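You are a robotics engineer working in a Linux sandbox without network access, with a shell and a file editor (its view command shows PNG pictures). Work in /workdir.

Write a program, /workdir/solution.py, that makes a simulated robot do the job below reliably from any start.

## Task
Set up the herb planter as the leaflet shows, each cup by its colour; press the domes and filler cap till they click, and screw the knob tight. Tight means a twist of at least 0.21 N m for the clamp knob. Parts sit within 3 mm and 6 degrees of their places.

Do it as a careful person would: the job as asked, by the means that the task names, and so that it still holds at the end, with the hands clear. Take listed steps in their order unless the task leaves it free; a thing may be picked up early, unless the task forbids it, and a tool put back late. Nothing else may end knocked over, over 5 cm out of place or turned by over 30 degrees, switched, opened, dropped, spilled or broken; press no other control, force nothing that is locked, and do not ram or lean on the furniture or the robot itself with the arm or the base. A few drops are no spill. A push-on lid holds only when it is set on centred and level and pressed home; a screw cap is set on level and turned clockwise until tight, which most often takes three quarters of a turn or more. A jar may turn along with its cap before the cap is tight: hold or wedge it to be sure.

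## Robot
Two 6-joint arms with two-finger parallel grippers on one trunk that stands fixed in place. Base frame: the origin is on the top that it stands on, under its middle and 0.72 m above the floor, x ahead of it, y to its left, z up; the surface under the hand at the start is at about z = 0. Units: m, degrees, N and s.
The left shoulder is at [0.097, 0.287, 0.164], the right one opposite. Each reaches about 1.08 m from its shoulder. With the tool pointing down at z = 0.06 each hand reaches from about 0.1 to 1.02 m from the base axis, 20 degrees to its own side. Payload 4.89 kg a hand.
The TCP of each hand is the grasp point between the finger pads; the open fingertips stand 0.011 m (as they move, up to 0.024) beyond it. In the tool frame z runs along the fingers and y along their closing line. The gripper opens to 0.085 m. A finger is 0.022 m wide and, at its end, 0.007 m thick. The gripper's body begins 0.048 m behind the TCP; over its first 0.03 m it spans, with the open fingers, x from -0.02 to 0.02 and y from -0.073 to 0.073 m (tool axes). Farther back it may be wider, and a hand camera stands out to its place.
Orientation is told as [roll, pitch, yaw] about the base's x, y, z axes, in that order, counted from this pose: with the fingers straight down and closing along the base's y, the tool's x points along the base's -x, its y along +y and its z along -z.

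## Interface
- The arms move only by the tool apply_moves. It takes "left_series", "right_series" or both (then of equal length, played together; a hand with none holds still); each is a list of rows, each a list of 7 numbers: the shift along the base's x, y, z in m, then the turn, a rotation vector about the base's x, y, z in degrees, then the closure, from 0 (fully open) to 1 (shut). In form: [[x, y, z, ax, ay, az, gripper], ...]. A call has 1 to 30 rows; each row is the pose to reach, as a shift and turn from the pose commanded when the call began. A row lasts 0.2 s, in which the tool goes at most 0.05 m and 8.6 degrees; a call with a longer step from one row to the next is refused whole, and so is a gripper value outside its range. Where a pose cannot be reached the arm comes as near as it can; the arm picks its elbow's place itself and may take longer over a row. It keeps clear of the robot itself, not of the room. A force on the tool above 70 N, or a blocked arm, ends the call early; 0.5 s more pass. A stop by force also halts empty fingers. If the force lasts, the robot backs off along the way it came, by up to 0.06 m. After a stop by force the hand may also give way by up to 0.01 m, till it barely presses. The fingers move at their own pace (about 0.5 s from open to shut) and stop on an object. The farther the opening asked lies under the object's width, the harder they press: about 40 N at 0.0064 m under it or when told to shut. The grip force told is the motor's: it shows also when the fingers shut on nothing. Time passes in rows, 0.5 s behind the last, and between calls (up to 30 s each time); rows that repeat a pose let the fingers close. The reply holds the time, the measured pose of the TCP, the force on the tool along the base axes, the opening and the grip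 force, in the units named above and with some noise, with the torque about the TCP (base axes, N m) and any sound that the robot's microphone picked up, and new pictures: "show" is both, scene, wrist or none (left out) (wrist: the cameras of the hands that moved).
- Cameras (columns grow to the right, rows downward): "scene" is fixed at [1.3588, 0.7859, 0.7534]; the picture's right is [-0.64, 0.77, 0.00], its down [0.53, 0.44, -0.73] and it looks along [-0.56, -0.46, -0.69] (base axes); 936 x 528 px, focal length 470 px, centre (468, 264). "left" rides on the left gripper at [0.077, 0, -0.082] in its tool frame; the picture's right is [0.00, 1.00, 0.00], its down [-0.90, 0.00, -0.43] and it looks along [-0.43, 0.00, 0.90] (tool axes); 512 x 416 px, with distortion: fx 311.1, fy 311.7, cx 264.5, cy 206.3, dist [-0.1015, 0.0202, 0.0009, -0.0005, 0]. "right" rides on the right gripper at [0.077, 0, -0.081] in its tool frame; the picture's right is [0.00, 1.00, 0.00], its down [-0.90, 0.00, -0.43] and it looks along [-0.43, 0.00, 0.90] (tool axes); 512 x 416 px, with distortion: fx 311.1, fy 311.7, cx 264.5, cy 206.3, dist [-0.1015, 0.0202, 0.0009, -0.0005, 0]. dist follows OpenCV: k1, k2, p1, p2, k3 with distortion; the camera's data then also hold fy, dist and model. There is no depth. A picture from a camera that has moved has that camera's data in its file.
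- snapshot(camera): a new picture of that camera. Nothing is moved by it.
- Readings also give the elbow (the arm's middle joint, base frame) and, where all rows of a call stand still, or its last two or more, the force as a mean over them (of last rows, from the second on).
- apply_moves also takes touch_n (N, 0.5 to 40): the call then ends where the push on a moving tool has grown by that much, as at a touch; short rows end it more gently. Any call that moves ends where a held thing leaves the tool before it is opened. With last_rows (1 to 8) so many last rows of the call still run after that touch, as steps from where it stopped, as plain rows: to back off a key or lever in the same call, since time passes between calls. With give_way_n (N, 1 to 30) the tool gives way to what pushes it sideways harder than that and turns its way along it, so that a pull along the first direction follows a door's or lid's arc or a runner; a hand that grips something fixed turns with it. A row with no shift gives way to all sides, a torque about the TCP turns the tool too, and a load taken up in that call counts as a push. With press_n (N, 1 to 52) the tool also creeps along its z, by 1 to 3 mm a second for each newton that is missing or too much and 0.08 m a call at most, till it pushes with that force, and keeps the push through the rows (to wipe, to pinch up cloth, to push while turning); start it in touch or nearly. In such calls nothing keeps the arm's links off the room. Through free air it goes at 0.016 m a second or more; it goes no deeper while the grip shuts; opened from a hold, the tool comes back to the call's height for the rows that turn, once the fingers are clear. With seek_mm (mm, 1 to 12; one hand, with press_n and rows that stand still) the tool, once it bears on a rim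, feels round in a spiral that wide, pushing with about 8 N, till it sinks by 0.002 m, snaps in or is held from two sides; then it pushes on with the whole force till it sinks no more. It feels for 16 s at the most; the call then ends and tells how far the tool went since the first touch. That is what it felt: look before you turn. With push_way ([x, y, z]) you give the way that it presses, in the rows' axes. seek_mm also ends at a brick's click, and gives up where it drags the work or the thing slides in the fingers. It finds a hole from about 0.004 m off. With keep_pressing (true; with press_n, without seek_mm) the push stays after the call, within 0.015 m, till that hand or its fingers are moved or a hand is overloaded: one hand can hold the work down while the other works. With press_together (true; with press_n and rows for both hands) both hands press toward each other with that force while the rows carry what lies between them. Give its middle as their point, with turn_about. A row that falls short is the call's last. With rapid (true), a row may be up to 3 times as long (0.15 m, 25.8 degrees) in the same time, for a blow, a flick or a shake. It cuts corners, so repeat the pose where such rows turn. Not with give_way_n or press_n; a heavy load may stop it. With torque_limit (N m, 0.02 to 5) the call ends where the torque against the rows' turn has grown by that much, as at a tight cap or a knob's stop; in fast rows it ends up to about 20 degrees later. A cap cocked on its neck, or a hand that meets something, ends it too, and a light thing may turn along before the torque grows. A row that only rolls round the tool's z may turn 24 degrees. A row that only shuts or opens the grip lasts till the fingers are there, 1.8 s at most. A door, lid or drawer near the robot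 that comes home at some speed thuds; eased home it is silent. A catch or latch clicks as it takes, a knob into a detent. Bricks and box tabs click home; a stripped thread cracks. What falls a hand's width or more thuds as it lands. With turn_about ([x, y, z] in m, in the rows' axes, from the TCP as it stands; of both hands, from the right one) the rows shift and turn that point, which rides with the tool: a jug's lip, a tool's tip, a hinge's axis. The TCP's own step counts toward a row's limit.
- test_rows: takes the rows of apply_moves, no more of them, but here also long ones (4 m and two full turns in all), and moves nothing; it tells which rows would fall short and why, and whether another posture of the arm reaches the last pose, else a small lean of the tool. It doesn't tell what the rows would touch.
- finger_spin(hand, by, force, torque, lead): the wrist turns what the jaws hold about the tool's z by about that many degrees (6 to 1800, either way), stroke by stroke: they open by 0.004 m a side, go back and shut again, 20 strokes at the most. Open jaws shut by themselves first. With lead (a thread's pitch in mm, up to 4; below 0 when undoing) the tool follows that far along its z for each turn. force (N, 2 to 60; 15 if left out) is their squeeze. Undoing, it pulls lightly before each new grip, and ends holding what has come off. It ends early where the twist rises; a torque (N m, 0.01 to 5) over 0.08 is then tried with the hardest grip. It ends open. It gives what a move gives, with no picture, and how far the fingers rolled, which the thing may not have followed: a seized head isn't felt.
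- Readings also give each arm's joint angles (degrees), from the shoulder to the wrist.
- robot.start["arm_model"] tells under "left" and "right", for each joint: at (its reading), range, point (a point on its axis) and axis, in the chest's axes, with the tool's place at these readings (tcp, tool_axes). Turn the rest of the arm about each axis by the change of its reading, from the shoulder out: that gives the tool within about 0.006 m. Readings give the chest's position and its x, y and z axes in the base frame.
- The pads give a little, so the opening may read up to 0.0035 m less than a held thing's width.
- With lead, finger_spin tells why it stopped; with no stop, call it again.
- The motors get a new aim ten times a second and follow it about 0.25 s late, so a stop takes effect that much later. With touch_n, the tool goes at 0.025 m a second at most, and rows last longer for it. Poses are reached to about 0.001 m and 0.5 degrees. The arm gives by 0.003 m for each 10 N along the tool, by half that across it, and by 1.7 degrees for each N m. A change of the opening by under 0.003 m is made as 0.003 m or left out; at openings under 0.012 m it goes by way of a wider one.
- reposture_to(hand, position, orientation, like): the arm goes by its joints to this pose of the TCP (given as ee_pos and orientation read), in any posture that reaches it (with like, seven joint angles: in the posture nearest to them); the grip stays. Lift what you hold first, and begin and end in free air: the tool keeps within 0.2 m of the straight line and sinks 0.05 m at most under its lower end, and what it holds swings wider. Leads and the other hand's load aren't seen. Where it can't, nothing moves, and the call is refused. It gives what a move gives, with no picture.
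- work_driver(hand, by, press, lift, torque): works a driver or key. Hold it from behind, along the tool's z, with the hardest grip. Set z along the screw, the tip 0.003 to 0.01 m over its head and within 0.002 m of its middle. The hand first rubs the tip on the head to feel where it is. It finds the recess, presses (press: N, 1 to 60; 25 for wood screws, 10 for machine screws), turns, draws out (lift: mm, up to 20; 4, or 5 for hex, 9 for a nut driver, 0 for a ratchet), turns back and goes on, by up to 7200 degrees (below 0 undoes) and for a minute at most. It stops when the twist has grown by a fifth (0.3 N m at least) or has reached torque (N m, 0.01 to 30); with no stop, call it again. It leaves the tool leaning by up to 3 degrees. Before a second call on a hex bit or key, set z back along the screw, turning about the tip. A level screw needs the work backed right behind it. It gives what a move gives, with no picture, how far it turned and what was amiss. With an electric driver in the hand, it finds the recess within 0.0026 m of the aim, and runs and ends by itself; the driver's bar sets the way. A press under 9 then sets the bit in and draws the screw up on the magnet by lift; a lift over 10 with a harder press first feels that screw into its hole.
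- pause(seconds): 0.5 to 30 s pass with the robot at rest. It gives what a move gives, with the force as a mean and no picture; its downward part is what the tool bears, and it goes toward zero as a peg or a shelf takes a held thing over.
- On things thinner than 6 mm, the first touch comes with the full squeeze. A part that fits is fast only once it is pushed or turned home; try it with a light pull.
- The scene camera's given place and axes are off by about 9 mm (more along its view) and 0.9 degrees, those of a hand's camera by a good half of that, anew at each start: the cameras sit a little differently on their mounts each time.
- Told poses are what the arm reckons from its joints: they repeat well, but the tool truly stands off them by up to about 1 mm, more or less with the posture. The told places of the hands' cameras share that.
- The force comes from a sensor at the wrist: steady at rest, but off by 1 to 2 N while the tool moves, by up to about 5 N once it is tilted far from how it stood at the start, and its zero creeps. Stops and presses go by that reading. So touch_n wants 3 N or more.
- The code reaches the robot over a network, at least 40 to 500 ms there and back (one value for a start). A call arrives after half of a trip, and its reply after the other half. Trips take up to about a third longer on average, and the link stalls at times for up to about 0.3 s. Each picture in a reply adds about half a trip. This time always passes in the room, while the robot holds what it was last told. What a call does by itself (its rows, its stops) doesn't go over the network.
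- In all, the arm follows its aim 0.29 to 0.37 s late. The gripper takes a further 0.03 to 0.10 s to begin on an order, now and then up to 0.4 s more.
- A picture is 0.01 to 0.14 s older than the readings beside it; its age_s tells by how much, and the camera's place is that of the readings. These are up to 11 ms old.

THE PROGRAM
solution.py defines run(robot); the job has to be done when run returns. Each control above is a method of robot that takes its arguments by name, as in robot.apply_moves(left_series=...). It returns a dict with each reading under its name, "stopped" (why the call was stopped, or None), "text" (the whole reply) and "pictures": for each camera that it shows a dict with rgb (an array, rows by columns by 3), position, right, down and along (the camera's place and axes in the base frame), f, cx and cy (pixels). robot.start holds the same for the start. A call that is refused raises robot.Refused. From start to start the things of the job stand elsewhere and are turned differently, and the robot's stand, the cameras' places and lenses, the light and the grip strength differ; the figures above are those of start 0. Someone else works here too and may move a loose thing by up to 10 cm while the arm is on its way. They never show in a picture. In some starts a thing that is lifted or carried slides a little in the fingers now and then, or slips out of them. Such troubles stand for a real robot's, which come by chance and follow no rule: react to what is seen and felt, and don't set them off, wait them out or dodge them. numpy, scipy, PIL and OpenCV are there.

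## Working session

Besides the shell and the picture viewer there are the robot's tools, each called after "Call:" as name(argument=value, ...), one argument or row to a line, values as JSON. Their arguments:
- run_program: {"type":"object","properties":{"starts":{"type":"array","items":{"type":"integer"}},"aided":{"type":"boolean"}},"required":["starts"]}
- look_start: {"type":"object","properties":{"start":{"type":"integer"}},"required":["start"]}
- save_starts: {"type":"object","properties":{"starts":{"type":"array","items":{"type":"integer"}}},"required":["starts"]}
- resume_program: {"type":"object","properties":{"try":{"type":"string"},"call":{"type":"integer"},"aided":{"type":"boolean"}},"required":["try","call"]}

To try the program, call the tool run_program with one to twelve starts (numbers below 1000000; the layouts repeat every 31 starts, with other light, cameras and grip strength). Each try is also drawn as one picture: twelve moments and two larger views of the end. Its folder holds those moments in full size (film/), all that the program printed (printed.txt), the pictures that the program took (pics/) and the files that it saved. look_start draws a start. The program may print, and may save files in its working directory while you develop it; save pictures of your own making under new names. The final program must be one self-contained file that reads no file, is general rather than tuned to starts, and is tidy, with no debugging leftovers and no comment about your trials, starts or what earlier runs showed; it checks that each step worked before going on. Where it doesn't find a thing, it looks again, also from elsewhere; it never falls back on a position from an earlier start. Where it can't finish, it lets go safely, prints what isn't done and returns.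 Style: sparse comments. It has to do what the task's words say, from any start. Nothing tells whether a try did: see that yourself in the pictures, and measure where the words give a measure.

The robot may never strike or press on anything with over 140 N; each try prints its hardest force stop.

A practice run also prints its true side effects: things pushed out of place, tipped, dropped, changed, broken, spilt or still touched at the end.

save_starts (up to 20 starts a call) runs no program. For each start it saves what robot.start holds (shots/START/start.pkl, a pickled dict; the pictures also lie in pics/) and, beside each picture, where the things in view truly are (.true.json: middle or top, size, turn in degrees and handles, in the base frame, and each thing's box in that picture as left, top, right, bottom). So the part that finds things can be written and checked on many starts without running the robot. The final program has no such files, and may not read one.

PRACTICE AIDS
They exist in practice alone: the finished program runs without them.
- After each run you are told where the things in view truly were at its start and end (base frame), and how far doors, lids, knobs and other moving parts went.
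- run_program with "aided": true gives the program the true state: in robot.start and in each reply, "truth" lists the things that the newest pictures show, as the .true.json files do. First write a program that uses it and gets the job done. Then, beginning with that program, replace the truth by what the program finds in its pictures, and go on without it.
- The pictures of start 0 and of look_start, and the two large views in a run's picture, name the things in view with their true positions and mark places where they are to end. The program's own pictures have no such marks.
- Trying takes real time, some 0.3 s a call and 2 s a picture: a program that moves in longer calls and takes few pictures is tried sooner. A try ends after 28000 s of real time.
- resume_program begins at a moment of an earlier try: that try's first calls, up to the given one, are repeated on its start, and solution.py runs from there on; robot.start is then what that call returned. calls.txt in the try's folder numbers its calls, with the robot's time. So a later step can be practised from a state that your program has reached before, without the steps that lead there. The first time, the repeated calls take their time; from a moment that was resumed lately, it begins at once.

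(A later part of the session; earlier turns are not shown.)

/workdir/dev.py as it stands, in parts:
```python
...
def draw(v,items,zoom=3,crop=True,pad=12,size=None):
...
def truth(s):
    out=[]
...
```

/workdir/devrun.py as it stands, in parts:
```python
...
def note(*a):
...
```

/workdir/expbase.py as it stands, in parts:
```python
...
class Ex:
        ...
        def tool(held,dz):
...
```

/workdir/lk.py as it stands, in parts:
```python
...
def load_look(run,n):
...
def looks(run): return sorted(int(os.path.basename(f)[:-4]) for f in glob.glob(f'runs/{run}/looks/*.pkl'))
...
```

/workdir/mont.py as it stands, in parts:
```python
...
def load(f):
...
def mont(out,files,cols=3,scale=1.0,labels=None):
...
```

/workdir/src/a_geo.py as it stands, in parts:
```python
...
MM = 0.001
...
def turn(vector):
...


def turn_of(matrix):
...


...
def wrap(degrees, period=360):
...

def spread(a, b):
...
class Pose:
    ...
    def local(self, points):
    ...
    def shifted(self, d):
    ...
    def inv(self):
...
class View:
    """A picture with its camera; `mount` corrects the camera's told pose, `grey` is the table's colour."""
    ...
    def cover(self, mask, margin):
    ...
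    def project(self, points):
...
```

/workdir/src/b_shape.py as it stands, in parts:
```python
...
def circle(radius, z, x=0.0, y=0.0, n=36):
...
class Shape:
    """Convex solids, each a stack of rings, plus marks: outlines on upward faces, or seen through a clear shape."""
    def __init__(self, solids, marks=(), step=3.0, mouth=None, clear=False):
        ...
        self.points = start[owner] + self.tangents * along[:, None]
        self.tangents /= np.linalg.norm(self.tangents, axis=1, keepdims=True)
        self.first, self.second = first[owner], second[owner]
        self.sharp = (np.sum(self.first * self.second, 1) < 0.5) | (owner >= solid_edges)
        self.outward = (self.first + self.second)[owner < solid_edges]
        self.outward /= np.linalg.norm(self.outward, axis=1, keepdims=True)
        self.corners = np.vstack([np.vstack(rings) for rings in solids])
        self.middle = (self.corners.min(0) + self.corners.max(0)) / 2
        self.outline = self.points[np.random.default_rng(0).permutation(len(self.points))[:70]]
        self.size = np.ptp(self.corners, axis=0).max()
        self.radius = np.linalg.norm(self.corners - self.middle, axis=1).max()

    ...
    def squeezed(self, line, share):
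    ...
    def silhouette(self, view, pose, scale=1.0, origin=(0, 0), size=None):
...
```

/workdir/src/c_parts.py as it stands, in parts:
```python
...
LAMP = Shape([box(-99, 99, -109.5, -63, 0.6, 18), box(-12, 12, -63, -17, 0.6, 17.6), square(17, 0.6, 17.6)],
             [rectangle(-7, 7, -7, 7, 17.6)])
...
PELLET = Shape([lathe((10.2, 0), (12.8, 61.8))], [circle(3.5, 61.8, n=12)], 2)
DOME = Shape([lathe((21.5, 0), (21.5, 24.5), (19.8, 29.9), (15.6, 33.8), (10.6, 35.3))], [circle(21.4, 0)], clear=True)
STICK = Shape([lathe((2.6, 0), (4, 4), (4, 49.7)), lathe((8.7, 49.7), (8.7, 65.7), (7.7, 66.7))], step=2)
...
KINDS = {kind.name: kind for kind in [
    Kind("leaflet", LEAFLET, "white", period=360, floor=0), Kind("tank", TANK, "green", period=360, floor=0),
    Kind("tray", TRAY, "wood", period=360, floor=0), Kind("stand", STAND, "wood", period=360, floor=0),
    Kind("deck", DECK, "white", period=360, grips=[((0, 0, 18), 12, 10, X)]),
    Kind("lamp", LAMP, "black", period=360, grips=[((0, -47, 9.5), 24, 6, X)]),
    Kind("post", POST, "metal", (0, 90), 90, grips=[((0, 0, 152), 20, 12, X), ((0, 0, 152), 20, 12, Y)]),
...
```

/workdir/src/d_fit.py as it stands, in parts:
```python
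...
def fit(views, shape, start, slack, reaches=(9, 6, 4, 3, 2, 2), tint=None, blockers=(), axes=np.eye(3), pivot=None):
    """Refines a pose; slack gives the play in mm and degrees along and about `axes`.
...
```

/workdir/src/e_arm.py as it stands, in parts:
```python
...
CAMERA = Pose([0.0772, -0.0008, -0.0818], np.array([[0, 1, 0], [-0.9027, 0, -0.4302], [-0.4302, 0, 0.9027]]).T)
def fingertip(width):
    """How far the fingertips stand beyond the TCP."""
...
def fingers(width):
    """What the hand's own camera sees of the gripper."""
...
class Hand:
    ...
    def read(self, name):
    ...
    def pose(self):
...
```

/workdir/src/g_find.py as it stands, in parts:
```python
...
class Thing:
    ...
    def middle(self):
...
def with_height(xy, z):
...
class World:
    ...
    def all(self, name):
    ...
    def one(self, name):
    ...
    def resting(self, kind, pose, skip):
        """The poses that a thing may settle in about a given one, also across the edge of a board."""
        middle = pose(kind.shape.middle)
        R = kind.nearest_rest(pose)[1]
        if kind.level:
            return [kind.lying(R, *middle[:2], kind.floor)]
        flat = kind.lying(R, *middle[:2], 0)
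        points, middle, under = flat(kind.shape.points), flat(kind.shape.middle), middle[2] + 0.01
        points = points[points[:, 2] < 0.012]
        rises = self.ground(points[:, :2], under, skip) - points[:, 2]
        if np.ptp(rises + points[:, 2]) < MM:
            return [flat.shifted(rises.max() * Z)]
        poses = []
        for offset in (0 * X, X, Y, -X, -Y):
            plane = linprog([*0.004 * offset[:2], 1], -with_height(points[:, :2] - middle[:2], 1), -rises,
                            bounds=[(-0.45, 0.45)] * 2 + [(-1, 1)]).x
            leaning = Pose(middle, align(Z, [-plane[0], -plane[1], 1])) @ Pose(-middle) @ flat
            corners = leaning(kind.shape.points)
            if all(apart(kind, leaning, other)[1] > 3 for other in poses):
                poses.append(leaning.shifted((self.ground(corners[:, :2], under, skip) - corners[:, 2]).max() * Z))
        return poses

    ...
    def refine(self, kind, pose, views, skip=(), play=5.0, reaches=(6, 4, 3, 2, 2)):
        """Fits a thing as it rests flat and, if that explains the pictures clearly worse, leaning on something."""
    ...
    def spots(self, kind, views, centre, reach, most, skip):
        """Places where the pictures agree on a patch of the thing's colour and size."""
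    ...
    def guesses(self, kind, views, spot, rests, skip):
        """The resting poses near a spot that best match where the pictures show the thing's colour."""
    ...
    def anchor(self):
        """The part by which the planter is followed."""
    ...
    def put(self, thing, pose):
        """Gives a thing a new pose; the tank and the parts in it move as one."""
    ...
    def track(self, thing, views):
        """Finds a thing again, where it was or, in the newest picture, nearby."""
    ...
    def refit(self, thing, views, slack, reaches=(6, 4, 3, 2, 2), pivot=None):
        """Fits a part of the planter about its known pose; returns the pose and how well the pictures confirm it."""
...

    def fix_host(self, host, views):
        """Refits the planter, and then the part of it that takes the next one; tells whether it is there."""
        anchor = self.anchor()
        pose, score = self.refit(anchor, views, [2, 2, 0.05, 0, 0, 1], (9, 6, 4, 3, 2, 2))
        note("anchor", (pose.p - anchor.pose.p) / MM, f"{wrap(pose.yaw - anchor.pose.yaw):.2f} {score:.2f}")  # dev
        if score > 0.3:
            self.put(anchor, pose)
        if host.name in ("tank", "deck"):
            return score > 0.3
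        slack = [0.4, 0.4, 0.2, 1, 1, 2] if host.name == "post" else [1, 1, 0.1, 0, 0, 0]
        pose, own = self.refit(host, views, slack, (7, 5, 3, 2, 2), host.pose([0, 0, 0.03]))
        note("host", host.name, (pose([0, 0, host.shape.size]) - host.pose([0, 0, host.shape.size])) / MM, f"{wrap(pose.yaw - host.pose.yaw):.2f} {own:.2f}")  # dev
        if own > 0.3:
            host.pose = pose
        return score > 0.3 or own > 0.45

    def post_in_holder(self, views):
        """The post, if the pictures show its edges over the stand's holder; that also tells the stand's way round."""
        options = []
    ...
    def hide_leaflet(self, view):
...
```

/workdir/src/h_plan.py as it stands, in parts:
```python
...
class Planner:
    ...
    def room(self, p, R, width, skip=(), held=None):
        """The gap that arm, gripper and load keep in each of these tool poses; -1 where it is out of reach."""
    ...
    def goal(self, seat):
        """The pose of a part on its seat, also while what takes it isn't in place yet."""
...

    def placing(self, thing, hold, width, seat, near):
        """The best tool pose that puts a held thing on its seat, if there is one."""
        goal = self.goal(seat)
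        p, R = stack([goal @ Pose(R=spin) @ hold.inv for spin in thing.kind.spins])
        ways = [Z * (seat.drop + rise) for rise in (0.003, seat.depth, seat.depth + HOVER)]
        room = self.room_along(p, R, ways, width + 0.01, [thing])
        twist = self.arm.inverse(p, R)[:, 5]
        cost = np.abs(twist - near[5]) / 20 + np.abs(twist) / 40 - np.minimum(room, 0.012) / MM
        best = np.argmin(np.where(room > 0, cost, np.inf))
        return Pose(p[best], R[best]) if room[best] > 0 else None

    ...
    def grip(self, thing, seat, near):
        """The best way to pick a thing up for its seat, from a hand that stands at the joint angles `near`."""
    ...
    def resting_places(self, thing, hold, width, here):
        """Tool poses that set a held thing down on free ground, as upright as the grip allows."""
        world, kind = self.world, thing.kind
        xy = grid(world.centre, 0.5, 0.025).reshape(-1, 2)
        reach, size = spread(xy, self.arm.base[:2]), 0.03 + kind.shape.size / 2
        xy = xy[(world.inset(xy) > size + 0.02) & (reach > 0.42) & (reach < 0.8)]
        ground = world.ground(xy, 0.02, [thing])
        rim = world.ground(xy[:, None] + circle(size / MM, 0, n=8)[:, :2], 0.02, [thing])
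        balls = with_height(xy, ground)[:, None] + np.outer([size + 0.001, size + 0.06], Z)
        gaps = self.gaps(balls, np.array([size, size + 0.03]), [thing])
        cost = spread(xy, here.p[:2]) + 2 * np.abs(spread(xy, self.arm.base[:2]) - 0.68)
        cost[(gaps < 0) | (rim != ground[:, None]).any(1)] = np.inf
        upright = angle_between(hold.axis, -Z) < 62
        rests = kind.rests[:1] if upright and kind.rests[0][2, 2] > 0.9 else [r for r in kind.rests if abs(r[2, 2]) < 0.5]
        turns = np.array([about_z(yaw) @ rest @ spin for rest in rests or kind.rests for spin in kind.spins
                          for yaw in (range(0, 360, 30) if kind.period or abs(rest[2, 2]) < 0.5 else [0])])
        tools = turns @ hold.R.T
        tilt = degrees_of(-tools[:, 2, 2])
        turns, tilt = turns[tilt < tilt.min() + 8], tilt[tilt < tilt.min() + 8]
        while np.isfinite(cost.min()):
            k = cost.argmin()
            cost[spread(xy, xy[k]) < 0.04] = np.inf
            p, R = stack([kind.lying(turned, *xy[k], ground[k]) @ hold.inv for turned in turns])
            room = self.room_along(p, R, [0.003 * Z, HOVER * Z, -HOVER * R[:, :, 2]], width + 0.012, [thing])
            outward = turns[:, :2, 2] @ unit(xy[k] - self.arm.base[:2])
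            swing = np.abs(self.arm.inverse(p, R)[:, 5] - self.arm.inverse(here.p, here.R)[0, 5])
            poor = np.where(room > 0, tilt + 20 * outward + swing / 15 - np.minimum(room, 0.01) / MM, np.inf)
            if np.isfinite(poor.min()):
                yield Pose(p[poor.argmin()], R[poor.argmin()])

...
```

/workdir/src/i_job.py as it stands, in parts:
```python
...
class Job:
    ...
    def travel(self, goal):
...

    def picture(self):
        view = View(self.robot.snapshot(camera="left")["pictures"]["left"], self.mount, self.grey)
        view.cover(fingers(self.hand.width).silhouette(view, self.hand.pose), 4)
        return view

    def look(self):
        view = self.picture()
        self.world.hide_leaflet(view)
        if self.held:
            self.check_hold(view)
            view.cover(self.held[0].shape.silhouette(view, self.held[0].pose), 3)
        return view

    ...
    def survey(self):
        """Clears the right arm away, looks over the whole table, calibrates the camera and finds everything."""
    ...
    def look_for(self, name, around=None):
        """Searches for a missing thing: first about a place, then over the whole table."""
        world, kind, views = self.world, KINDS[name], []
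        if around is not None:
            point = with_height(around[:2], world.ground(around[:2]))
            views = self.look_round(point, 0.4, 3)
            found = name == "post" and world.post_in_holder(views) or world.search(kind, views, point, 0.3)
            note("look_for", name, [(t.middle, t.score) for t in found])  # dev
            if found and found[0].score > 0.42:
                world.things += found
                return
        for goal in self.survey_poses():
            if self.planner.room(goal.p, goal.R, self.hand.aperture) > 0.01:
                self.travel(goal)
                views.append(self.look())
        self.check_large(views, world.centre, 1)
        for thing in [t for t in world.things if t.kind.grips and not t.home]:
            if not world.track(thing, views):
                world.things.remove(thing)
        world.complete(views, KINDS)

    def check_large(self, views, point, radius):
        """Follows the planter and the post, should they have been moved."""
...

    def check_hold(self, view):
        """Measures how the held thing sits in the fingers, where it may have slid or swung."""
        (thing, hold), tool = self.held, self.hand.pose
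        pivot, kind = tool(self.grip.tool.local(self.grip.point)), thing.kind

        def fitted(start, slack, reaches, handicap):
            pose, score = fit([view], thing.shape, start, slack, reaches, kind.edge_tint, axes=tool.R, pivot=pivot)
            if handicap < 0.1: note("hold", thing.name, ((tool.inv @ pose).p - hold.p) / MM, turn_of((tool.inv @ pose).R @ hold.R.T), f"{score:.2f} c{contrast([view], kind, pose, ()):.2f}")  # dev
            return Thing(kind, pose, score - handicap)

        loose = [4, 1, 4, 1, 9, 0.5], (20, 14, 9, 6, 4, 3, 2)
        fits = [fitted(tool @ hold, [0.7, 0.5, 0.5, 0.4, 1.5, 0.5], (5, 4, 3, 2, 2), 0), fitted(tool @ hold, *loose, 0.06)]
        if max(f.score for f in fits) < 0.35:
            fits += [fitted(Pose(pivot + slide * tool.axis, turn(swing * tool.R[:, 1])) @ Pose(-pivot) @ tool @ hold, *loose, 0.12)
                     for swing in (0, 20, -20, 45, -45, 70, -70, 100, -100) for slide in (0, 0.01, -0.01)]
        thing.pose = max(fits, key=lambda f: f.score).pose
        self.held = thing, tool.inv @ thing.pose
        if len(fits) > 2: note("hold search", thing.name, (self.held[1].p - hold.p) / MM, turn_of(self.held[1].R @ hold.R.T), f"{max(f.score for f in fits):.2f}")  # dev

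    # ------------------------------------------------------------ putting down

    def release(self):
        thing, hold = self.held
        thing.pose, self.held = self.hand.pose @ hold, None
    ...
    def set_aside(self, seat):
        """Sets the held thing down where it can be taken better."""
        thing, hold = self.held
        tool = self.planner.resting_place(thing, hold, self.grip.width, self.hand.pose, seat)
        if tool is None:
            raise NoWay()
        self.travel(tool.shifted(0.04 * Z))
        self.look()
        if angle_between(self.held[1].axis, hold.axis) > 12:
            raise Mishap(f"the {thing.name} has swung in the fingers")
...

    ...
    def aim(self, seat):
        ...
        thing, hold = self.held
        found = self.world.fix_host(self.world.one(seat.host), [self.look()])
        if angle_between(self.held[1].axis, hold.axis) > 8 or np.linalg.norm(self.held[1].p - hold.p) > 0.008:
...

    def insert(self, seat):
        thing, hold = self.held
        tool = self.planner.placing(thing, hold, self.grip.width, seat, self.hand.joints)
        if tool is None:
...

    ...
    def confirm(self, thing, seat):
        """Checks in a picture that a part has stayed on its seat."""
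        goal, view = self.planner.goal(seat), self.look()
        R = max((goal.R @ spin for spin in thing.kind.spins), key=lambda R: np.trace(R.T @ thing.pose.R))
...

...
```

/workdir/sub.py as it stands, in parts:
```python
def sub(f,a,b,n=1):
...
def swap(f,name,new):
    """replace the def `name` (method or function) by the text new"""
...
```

```bash
cd /workdir && cat > v/t3.py <<'E'
exec(open('t3.py').read())
np.set_printoptions(precision=3)
s=5; W=world(s,skip=['lamp']); vs=survey(s)
for v in vs: v.pose=v.pose@Pose(.003*CAMERA.R[2]); W.hide_leaflet(v)
k=KINDS['lamp']; t=[t for t in truth(s) if t['name']=='grow lamp'][0]; print(t['centre'],t['yaw'],t['tilt'])
for spot in W.spots(k,vs,W.centre,W.reach,6,()):
    gs=W.guesses(k,vs,spot,k.rests,())
    if gs and spread(spot,np.array(t['centre']))<.15:
      for sc,p in gs:
        print(spot,round(sc,2),p(LAMP.middle),round(p.yaw),[ (round(r.tilt),round(r.p[2]*1e3)) for r in W.resting(k,p,())])
        for it in range(3):
            th=W.refine(k,p,vs,(),10,(14,9,6,4,3,2)); p=th.pose; print('    ',th.middle,round(p.yaw),round(p.tilt),round(th.score,2))
s=27; W=world(s); t=[t for t in truth(s) if t['name']=='clear dome']; print([(x['centre'],x['tilt']) for x in t])
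for d in W.all('dome'): print(d.middle,[(round(r.tilt),round(r.p[2]*1e3)) for r in W.resting(d.kind,d.pose,[d])], W.one('tray').pose.local(d.middle))
E
python v/t3.py
```

```text
[0.486, -0.075, 0.022] 42.0 10
[ 0.486 -0.103  0.017] 0.23 [ 0.486 -0.076  0.017] 45 [(0, 7)]
     [ 0.484 -0.075  0.023] 42 10 0.39
     [ 0.484 -0.075  0.023] 42 10 0.39
     [ 0.484 -0.075  0.023] 42 10 0.39
[ 0.486 -0.103  0.017] 0.18 [ 0.54  -0.076  0.017] -45 [(4, 6)]
     [ 0.533 -0.075  0.016] -47 4 0.18
     [ 0.533 -0.076  0.016] -47 4 0.18
     [ 0.533 -0.075  0.016] -47 4 0.18
[ 0.486 -0.103  0.017] 0.18 [ 0.531 -0.139  0.017] -135 [(4, 1)]
     [ 0.536 -0.133  0.013] -138 6 0.37
     [ 0.536 -0.133  0.013] -138 6 0.37
     [ 0.536 -0.133  0.013] -138 6 0.37
[([1.044, 0.611, 0.022], 12), ([0.822, 0.314, 0.018], 0)]
[0.691 0.766 0.018] [(0, 0)] [0.015 0.298 0.018]
[1.045 0.61  0.018] [(11, 5)] [ 0.155 -0.061  0.018]
[0.97  0.477 0.025] [(0, 8)] [ 0.008 -0.103  0.025]
[0.822 0.316 0.018] [(0, 0)] [-0.21  -0.113  0.018]
```

```bash
cd /workdir && python - <<'E'
from sub import *
sub('b','''        self.outline = self.points''','''        self.centre = np.average([np.vstack(rings).mean(0) for rings in solids], 0,
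                                 [ConvexHull(np.vstack(rings)).volume for rings in solids])
        self.outline = self.points''')
sub('g','points, middle, under = flat(kind.shape.points), flat(kind.shape.middle), middle[2] + 0.01','points, middle, under = flat(kind.shape.points), flat(kind.shape.centre), middle[2] + 0.01')
sub('g','linprog([*0.004 * offset[:2], 1]','linprog([*(0.002 + kind.shape.size / 25) * offset[:2], 1]')
# planter fits
swap('g','fix_host','''
    def fix_host(self, host, views):
        """Refits the planter, and then the part of it that takes the next one; tells whether it is there."""
        for part in dict.fromkeys([self.anchor(), self.one("tank")]):
            pose, score = self.refit(part, views, [1.5, 1.5, 0.6, 0, 0, 1], (9, 6, 4, 3, 2, 2))
            note("anchor", part.name, (pose.p - part.pose.p) / MM, f"{wrap(pose.yaw - part.pose.yaw):.2f} {score:.2f}")  # dev
            if score > 0.35:
                self.put(part, Pose([*pose.p[:2], part.pose.p[2]], pose.R))
                break
        if host.name in ("tank", "deck"):
            return score > 0.35
        slack = [0.4, 0.4, 0.2, 1, 1, 2] if host.name == "post" else [0.7, 0.7, 0.1, 0, 0, 0]
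        pose, own = self.refit(host, views, slack, (7, 5, 3, 2, 2), host.pose([0, 0, 0.03]))
        note("host", host.name, (pose([0, 0, host.shape.size]) - host.pose([0, 0, host.shape.size])) / MM, f"{wrap(pose.yaw - host.pose.yaw):.2f} {own:.2f}")  # dev
        if own > 0.35:
            host.pose = pose
        return score > 0.35 or own > 0.5
''')
sub('h','''    def placing(self, thing, hold, width, seat, near):
        """The best tool pose that puts a held thing on its seat, if there is one."""''','''    def placing(self, thing, hold, width, seat, near, margin=0.001):
        """The best tool pose that puts a held thing on its seat, if there is one."""''')
sub('h','''        best = np.argmin(np.where(room > 0, cost, np.inf))
        return Pose(p[best], R[best]) if room[best] > 0 else None''','''        best = np.argmin(np.where(room > margin, cost, np.inf))
        return Pose(p[best], R[best]) if room[best] > margin else None''')
sub('i','self.grip.width, seat, self.hand.joints)','self.grip.width, seat, self.hand.joints, -0.002)')
sub('h','''        cost[(gaps < 0) |''','''        cost += 20 * ground
        cost[(gaps < 0) |''')
swap('i','picture','''
    def picture(self):
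        view = View(self.robot.snapshot(camera="left")["pictures"]["left"], self.mount, self.grey)
        view.cover(fingers(self.hand.width).silhouette(view, self.hand.pose), 4)
        if self.held:
            self.check_hold(view)
            view.cover(self.held[0].shape.silhouette(view, self.held[0].pose), 3)
        return view
''')
swap('i','look','''
    def look(self):
        view = self.picture()
        self.world.hide_leaflet(view)
        return view
''')
sub('i','self.world.one(seat.host), [self.look()])','self.world.one(seat.host), [self.picture()])')
sub('i','''        self.travel(tool.shifted(0.04 * Z))
        self.look()''','''        self.travel(tool.shifted(0.04 * Z))
        self.picture()''')
sub('i','self.planner.goal(seat), self.look()','self.planner.goal(seat), self.picture()')
sub('i','self.check_large(views, world.centre, 1)','self.check_large(views, with_height(world.centre, 0), 1)')
swap('i','check_hold','''
    def check_hold(self, view):
        """Measures how the held thing sits in the fingers, where it may have slid or swung."""
        (thing, hold), tool = self.held, self.hand.pose
        pivot, kind, shape = tool(self.grip.tool.local(self.grip.point)), thing.kind, thing.shape
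        if shape.clear:
            shape = shape.squeezed(hold.R[1], (1 + self.hand.width / self.grip.width) / 2)

        def fitted(swing, slide, slack=(4, 1, 4, 1, 9, 0.5), reaches=(20, 14, 9, 6, 4, 3, 2)):
            start = Pose(pivot + slide * tool.axis, turn(swing * tool.R[:, 1])) @ Pose(-pivot) @ tool @ hold
            pose, score = fit([view], shape, start, slack, reaches, kind.edge_tint, axes=tool.R, pivot=pivot)
            if not swing and not slide: note("hold", thing.name, ((tool.inv @ pose).p - hold.p) / MM, turn_of((tool.inv @ pose).R @ hold.R.T), f"{score:.2f}")  # dev
            return Thing(kind, pose, score)

        best, other = fitted(0, 0, (0.8, 0.5, 0.8, 0.4, 1.5, 0.5), (6, 4, 3, 2, 2)), fitted(0, 0)
        best = other if other.score > best.score + 0.07 else best
        if best.score < 0.4:
            other = max((fitted(swing, slide) for swing in (0, 20, -20, 45, -45, 70, -70, 100, -100)
                         for slide in (0, 0.01, -0.01)), key=lambda f: f.score)
            note("hold search", thing.name, ((tool.inv @ other.pose).p - hold.p) / MM, turn_of((tool.inv @ other.pose).R @ hold.R.T), f"{other.score:.2f}")  # dev
            best = other if other.score > max(best.score + 0.17, 0.45) else best
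        thing.pose, self.held = best.pose, (thing, tool.inv @ best.pose)
''')
E
python tfind.py 5 19; cat > v/t.py <<'E'
exec(open('/workdir/lk.py').read().split("if __name__")[0])
np.set_printoptions(precision=1)
for run in ('012_start26','012_start22','012_start13','012_start0'):
  prev=False
  for n in looks(run):
    try: v,W,T,held=load_look(run,n)
    except Exception as e: continue
    first=held and not prev; prev=bool(held)
    if not(first and held[0].name=='dome'): continue
    w=pickle.load(open(f'runs/{run}/looks/{n:03d}.pkl','rb'))['w']; t,hold=held; out=[]
    piv=T([0,0,fingertip(w)-.01])
    for share in (1,(1+w/.0428)/2,w/.0428):
        sh=DOME.squeezed(hold.R[1],share)
        pose,sc=fit([v],sh,T@hold,[.8,.5,.8,.4,1.5,.5],(6,4,3,2,2),'glass',axes=T.R,pivot=piv)
        out+=[f'{sc:.2f}']
    sh=DOME.squeezed(hold.R[1],(1+w/.0428)/2)
    b=fit([v],sh,T@hold,[4,1,4,1,9,.5],(20,14,9,6,4,3,2),'glass',axes=T.R,pivot=piv)
    best=max((fit([v],sh,Pose(piv,turn(s*T.R[:,1]))@Pose(-piv)@T@hold,[4,1,4,1,9,.5],(20,14,9,6,4,3,2),'glass',axes=T.R,pivot=piv) for s in (20,-20,45,-45,70,-70)),key=lambda f:f[1])
    print(run[-7:],n,*out,'|',((T.inv@b[0]).p-hold.p)/MM,round(turn_of((T.inv@b[0]).R@hold.R.T)[1]),f'{b[1]:.2f}','||',round(turn_of((T.inv@best[0]).R@hold.R.T)[1]),f'{best[1]:.2f}')
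E
python v/t.py
```

```text
5 dz3.0 28s post0.82 cap:tilt90
19 dz-0.0 33s post0.71 [pump [ 1 -1 -1] t8/11 y-11 0.46]
start26 235 0.08 0.35 0.38 | [-0.7  0.1 -1. ] -1 0.50 || -13 0.51
start26 252 0.16 0.36 0.37 | [-2.1  0.1  1.6] -3 0.50 || -14 0.54
start26 273 0.38 0.47 0.49 | [-0.1  0.2 -0.6] -1 0.52 || -13 0.49
start26 298 0.35 0.45 0.48 | [-0.4  0.1 -0. ] -1 0.46 || -15 0.48
start26 316 0.19 0.18 0.22 | [-2.2  0.1  0.1] -2 0.41 || -18 0.39
start26 333 0.39 0.55 0.38 | [ 0.3 -0.  -0.9] 0 0.59 || -13 0.52
start26 375 0.40 0.36 0.30 | [-0.1 -0.  -0. ] 1 0.38 || -47 0.42
start22 242 0.36 0.50 0.54 | [-0.5  0.1 -0.1] -2 0.55 || -14 0.46
start22 261 0.12 0.11 0.13 | [-0.8  0.2 -0.8] 0 0.17 || 16 0.22
start22 276 0.25 0.25 0.33 | [-2.5  0.  -1.2] -2 0.58 || -18 0.46
start22 299 0.34 0.48 0.41 | [-1.1  0.4  0.4] -2 0.61 || -18 0.27
start22 315 0.41 0.52 0.55 | [-0.5  0.3 -0.3] -2 0.54 || -12 0.57
start22 335 0.09 0.11 0.07 | [-3.1 -0.1 -2.4] -3 0.29 || 14 0.66
start22 352 0.33 0.41 0.47 | [-1.3  0.2  0.9] -2 0.40 || -14 0.45
start13 257 0.32 0.35 0.48 | [-1.3 -0.5 -0.2] -3 0.50 || -13 0.44
start13 299 0.20 0.18 0.28 | [-2.7 -0.2  0.3] -3 0.48 || -17 0.48
start13 320 0.27 0.28 0.40 | [-1.1 -0.1 -1.2] -1 0.53 || -14 0.54
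_start0 302 0.38 0.46 0.52 | [-0.5  0.2  0.4] -1 0.49 || -12 0.43
_start0 341 0.38 0.44 0.42 | [0.  0.2 0.1] 0 0.45 || -15 0.31
_start0 361 0.05 0.02 0.03 | [-3.   0.3 -2.7] 2 0.31 || 46 0.20
```

```bash
cd /workdir && cat > v/t2b.py <<'E'
exec(open('/workdir/lk.py').read().split("if __name__")[0])
ims=[]
for run,n in (('012_start22',242),('012_start26',273),('012_start22',276),('012_start13',299),('012_start22',315),('012_start0',302)):
    v,W,T,held=load_look(run,n); t,hold=held
    ims.append(draw(v,[(DOME,T@hold)],size=480,pad=14))
mont('v/m.png',ims,3,1)
E
python v/t2b.py
```

```text
(no output)
```

View /workdir/v/m.png

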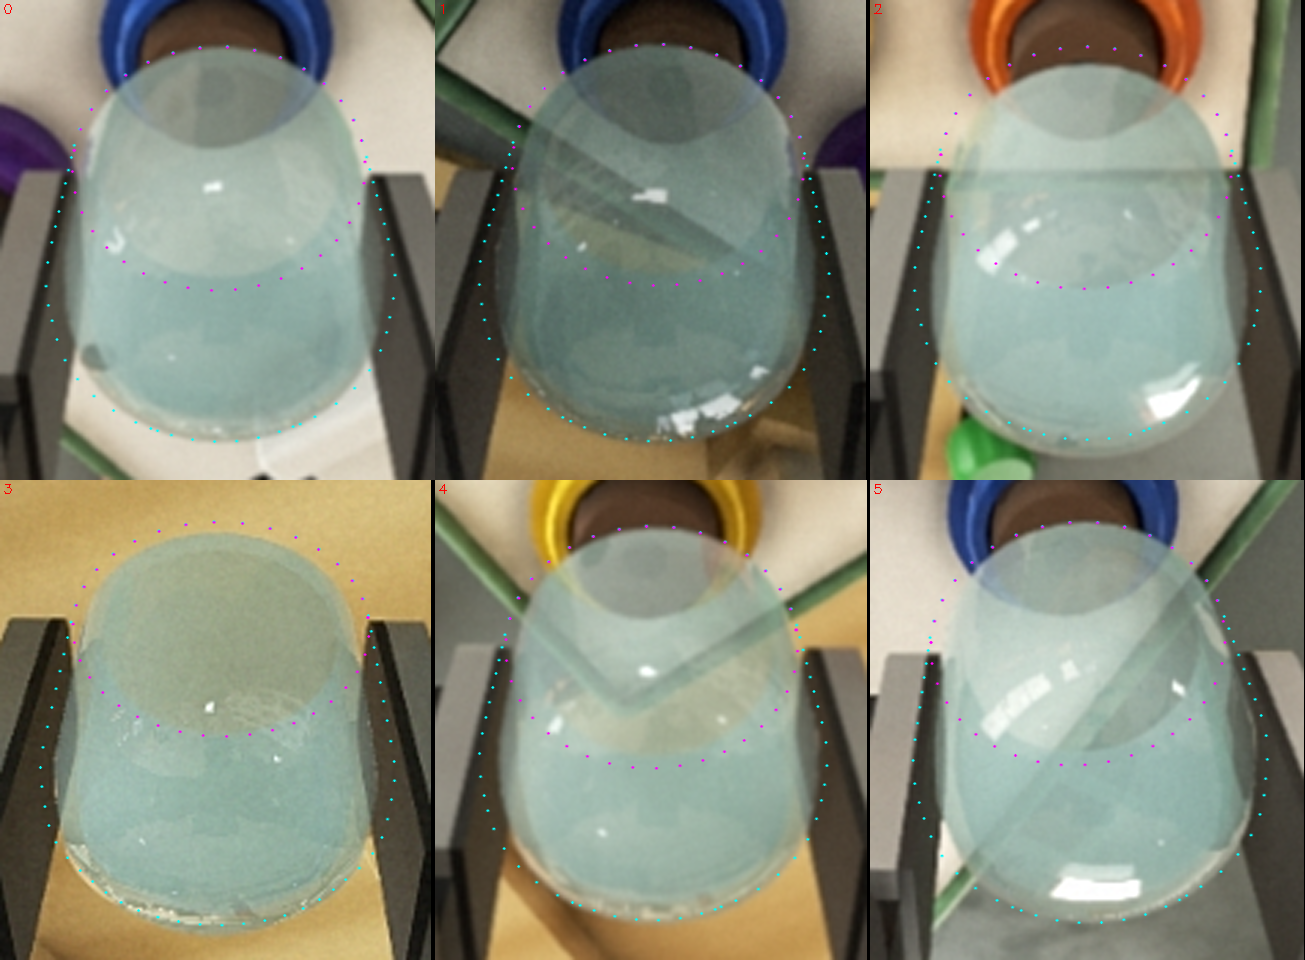

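```bash
cd /workdir && sed -i 's/\[circle(21.4, 0)\], clear=True/[circle(19.4, 0)], clear=True/' src/c_parts.py && sed -i 's|sh=DOME.squeezed(hold.R\[1\],(1+w/.0428)/2)|sh=DOME.squeezed(hold.R[1],w/.0428)|' v/t.py && python v/t.py; cat > v/t4.py <<'E'
exec(open('/workdir/lk.py').read().split("if __name__")[0])
res={}
for run in ('012_start22','012_start0','012_start26','012_start13'):
  L=[l.split() for l in open(f'runs/{run}/log.txt')]
  ns=[int(l[0]) for l in L if len(l)>3 and l[2]=='sight' and l[3]=='dome']
  for a,b in zip(ns,ns[1:]):
    if b-a!=2: continue
    v1,W,T,held=load_look(run,a); v2=load_look(run,b)[0]
    t=min([t for t in W.all('dome') if not t.home],key=lambda t:np.linalg.norm(v1.project(t.middle)-v1.centre)); W.track(t,[v1,v2])
    for r in (19.4,20.5,21.4):
        sh=Shape(DOME.solids,[circle(r,0)],clear=True); p,sc=fit([v1,v2],sh,t.pose,[3,3,.4,0,0,0],(6,4,3,2,2),'glass'); res.setdefault(r,[]).append([sc,*(p.p-t.pose.p)/MM])
for r in res: print(r,np.mean(res[r],0).round(2),np.std(res[r],0).round(2))
E
python v/t4.py | grep -v ^track
```

```text
start26 235 0.15 0.17 0.35 | [-0.9  0.   1.3] -2 0.44 || -45 0.36
start26 252 0.24 0.31 0.46 | [-1.5  0.   1.5] -1 0.62 || -16 0.34
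start26 273 0.37 0.43 0.46 | [ 0.7  0.2 -1. ] 1 0.61 || 17 0.43
start26 298 0.29 0.35 0.43 | [ 0.5 -0.1 -0.6] 1 0.49 || 69 0.35
start26 316 0.19 0.17 0.17 | [-1.1 -0.1 -0.9] 1 0.50 || -68 0.27
start26 333 0.36 0.44 0.42 | [ 1.3 -0.1 -1.4] 2 0.59 || 16 0.44
start26 375 0.25 0.25 0.21 | [-0.  -0.1 -0.4] 1 0.24 || 21 0.40
start22 242 0.34 0.45 0.55 | [ 0.5  0.2 -0.4] 2 0.62 || -17 0.34
start22 261 0.15 0.13 0.15 | [-0.6 -0.1 -0.9] 0 0.21 || 16 0.29
start22 276 0.28 0.23 0.25 | [-1.7  0.1 -1.9] -1 0.47 || 16 0.41
start22 299 0.26 0.39 0.42 | [ 0.4  0.1 -1.1] 0 0.46 || 18 0.28
start22 315 0.35 0.40 0.45 | [-0.1  0.3 -0.2] 1 0.47 || 16 0.32
start22 335 0.14 0.15 0.09 | [-3.  -0.1 -2.6] -2 0.30 || 39 0.46
start22 352 0.27 0.33 0.38 | [-1.5 -0.   2.1] -1 0.50 || -14 0.35
start13 257 0.35 0.39 0.54 | [-0.5 -0.1 -0.2] 1 0.60 || 15 0.39
start13 299 0.30 0.23 0.26 | [-1.8 -0.2 -0.1] -1 0.49 || -18 0.33
start13 320 0.34 0.37 0.42 | [-0.4 -0.1 -1.4] 1 0.59 || -15 0.40
_start0 302 0.37 0.42 0.54 | [0.2 0.3 0.1] 1 0.62 || -13 0.35
_start0 341 0.32 0.41 0.47 | [ 0.5  0.5 -0.2] 2 0.60 || -19 0.26
_start0 361 0.05 0.04 0.03 | [-0.4 -0.1 -0.1] 0 0.05 || 47 0.21
19.4 [ 0.63 -0.19  0.01  0.  ] [0.1  0.67 0.33 0.02]
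20.5 [ 0.61 -0.19  0.01  0.  ] [0.09 0.67 0.32 0.02]
21.4 [ 0.64 -0.18  0.01  0.  ] [0.1  0.68 0.3  0.02]
```

```bash
cd /workdir && wc -l src/*.py && cat build.sh devrun.py sub.py lg.sh
```

```text
  188 src/a_geo.py
  129 src/b_shape.py
   97 src/c_parts.py
   82 src/d_fit.py
  167 src/e_arm.py
   42 src/f_see.py
  377 src/g_find.py
  281 src/h_plan.py
  520 src/i_job.py
 1883 total
#!/bin/bash
cd /workdir; cat src/*.py "$@" > solution.py


import os, pickle, sys, time, traceback
np.set_printoptions(precision=1, suppress=True, linewidth=200)
JOB, LOG = None, open("log.txt", "a")
class Counted:
    def __init__(self, robot, n=0): self._r, self.n, self.t, self.last = robot, n, 0, None
    def __getattr__(self, name):
        f = getattr(self._r, name)
        if name in ("start", "Refused") or not callable(f): return f
        def g(**k):
            r = f(**k); self.n += 1; self.t = r.get("time_s", self.t)
            if name == "snapshot": self.last = r["pictures"][k["camera"]]
            if name == "snapshot" and JOB:
                os.makedirs("looks", exist_ok=True)
                pickle.dump(dict(pic=self.last, ee=JOB.hand.pose.p, R=JOB.hand.pose.R, w=JOB.hand.width, state=state(JOB)), open(f"looks/{self.n:03d}.pkl", "wb"))
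            heard = [l for l in r.get("text", "").splitlines() if l.startswith("heard")]
            if heard: note(*heard)
            return r
        return g
def note(*a):
    print(f"{JOB.robot.n} {JOB.robot.t:.0f}s" if JOB else "", *a, flush=True, file=LOG)
def pr(p): return p and (p.p, p.R)
def state(j):
    return dict(n=j.robot.n, mount=pr(j.mount), grey=j.grey, edges=j.world.edges, leaf=pr(j.leaflet_place), closure=j.hand.closure,
                things=[(t.name, t.pose.p, t.pose.R, t.score, t.home) for t in j.world.things], held=j.held and (j.world.things.index(j.held[0]), pr(j.held[1])))
def restore(j, s):
    j.mount, j.grey, j.world.edges, j.leaflet_place, j.hand.closure = Pose(*s["mount"]), s["grey"], s["edges"], s["leaf"] and Pose(*s["leaf"]), s["closure"]
    j.world.things = []
    for n, p, R, sc, home in s["things"]:
        t = Thing(SEATED_DECK if n == "deck" and home else KINDS[n], Pose(p, R), sc); t.home = home; j.world.things.append(t)
real_run, real_init, real_do, real_survey = run, Job.__init__, Job.do, Job.survey
RESUME = None
def run(robot):
    global RESUME
    if robot.start.get("time_s", 0) > 1:
        RESUME = pickle.load(open(open("/workdir/resume.txt").read().strip(), "rb"))
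        robot.start.setdefault("arm_model", pickle.load(open("/workdir/arm_model.pkl", "rb")))
    def init(self, r):
        global JOB
        real_init(self, r); JOB = self
    def do(self, seat):
        k = SEATS.index(seat)
        if RESUME and k < RESUME["k"]: return True
        pickle.dump(dict(state(self), k=k), open(f"state{k}.pkl", "wb")); note("==== STEP", k, seat.part, f"cpu {time.process_time():.0f}")
        return real_do(self, seat)
    Job.__init__, Job.do = init, do
    if RESUME: Job.survey = lambda self: restore(self, RESUME)
    try:
        real_run(Counted(robot, RESUME["n"] if RESUME else 0))
    except Exception:
        traceback.print_exc(file=LOG); print("CRASH")
    note("END", f"cpu {time.process_time():.0f}")
def sub(f,a,b,n=1):
    f={'a':'src/a_geo.py','b':'src/b_shape.py','c':'src/c_parts.py','d':'src/d_fit.py','e':'src/e_arm.py','f':'src/f_see.py','g':'src/g_find.py','h':'src/h_plan.py','i':'src/i_job.py'}.get(f,f)
    s=open(f).read(); assert s.count(a)>=1,(f,a); assert n==0 or s.count(a)==1,('many',f,a); open(f,'w').write(s.replace(a,b))
def swap(f,name,new):
    """replace the def `name` (method or function) by the text new"""
    import re
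    f={'a':'src/a_geo.py','b':'src/b_shape.py','c':'src/c_parts.py','d':'src/d_fit.py','e':'src/e_arm.py','f':'src/f_see.py','g':'src/g_find.py','h':'src/h_plan.py','i':'src/i_job.py'}.get(f,f)
    L=open(f).read().split('\n'); idx=[i for i,l in enumerate(L) if re.match(r'( {4})?def '+name+r'\(',l)]; assert len(idx)==1,(name,idx)
    i=idx[0]; ind=len(L[i])-len(L[i].lstrip()); j=i+1
    while j<len(L) and (not L[j].strip() or len(L[j])-len(L[j].lstrip())>ind): j+=1
    while not L[j-1].strip(): j-=1
    new=new.strip('\n').split('\n') if new.strip() else []
    if not new:
        while j<len(L) and not L[j].strip(): j+=1
    open(f,'w').write('\n'.join(L[:i]+new+L[j:]))
#!/bin/bash
# lg.sh run from_step [max lines]
awk -v k="$2" '/==== STEP/{ if ($5>=k) on=1 } on' /workdir/runs/$1/log.txt | cut -c1-${W:-170} | head -${3:-80}
```

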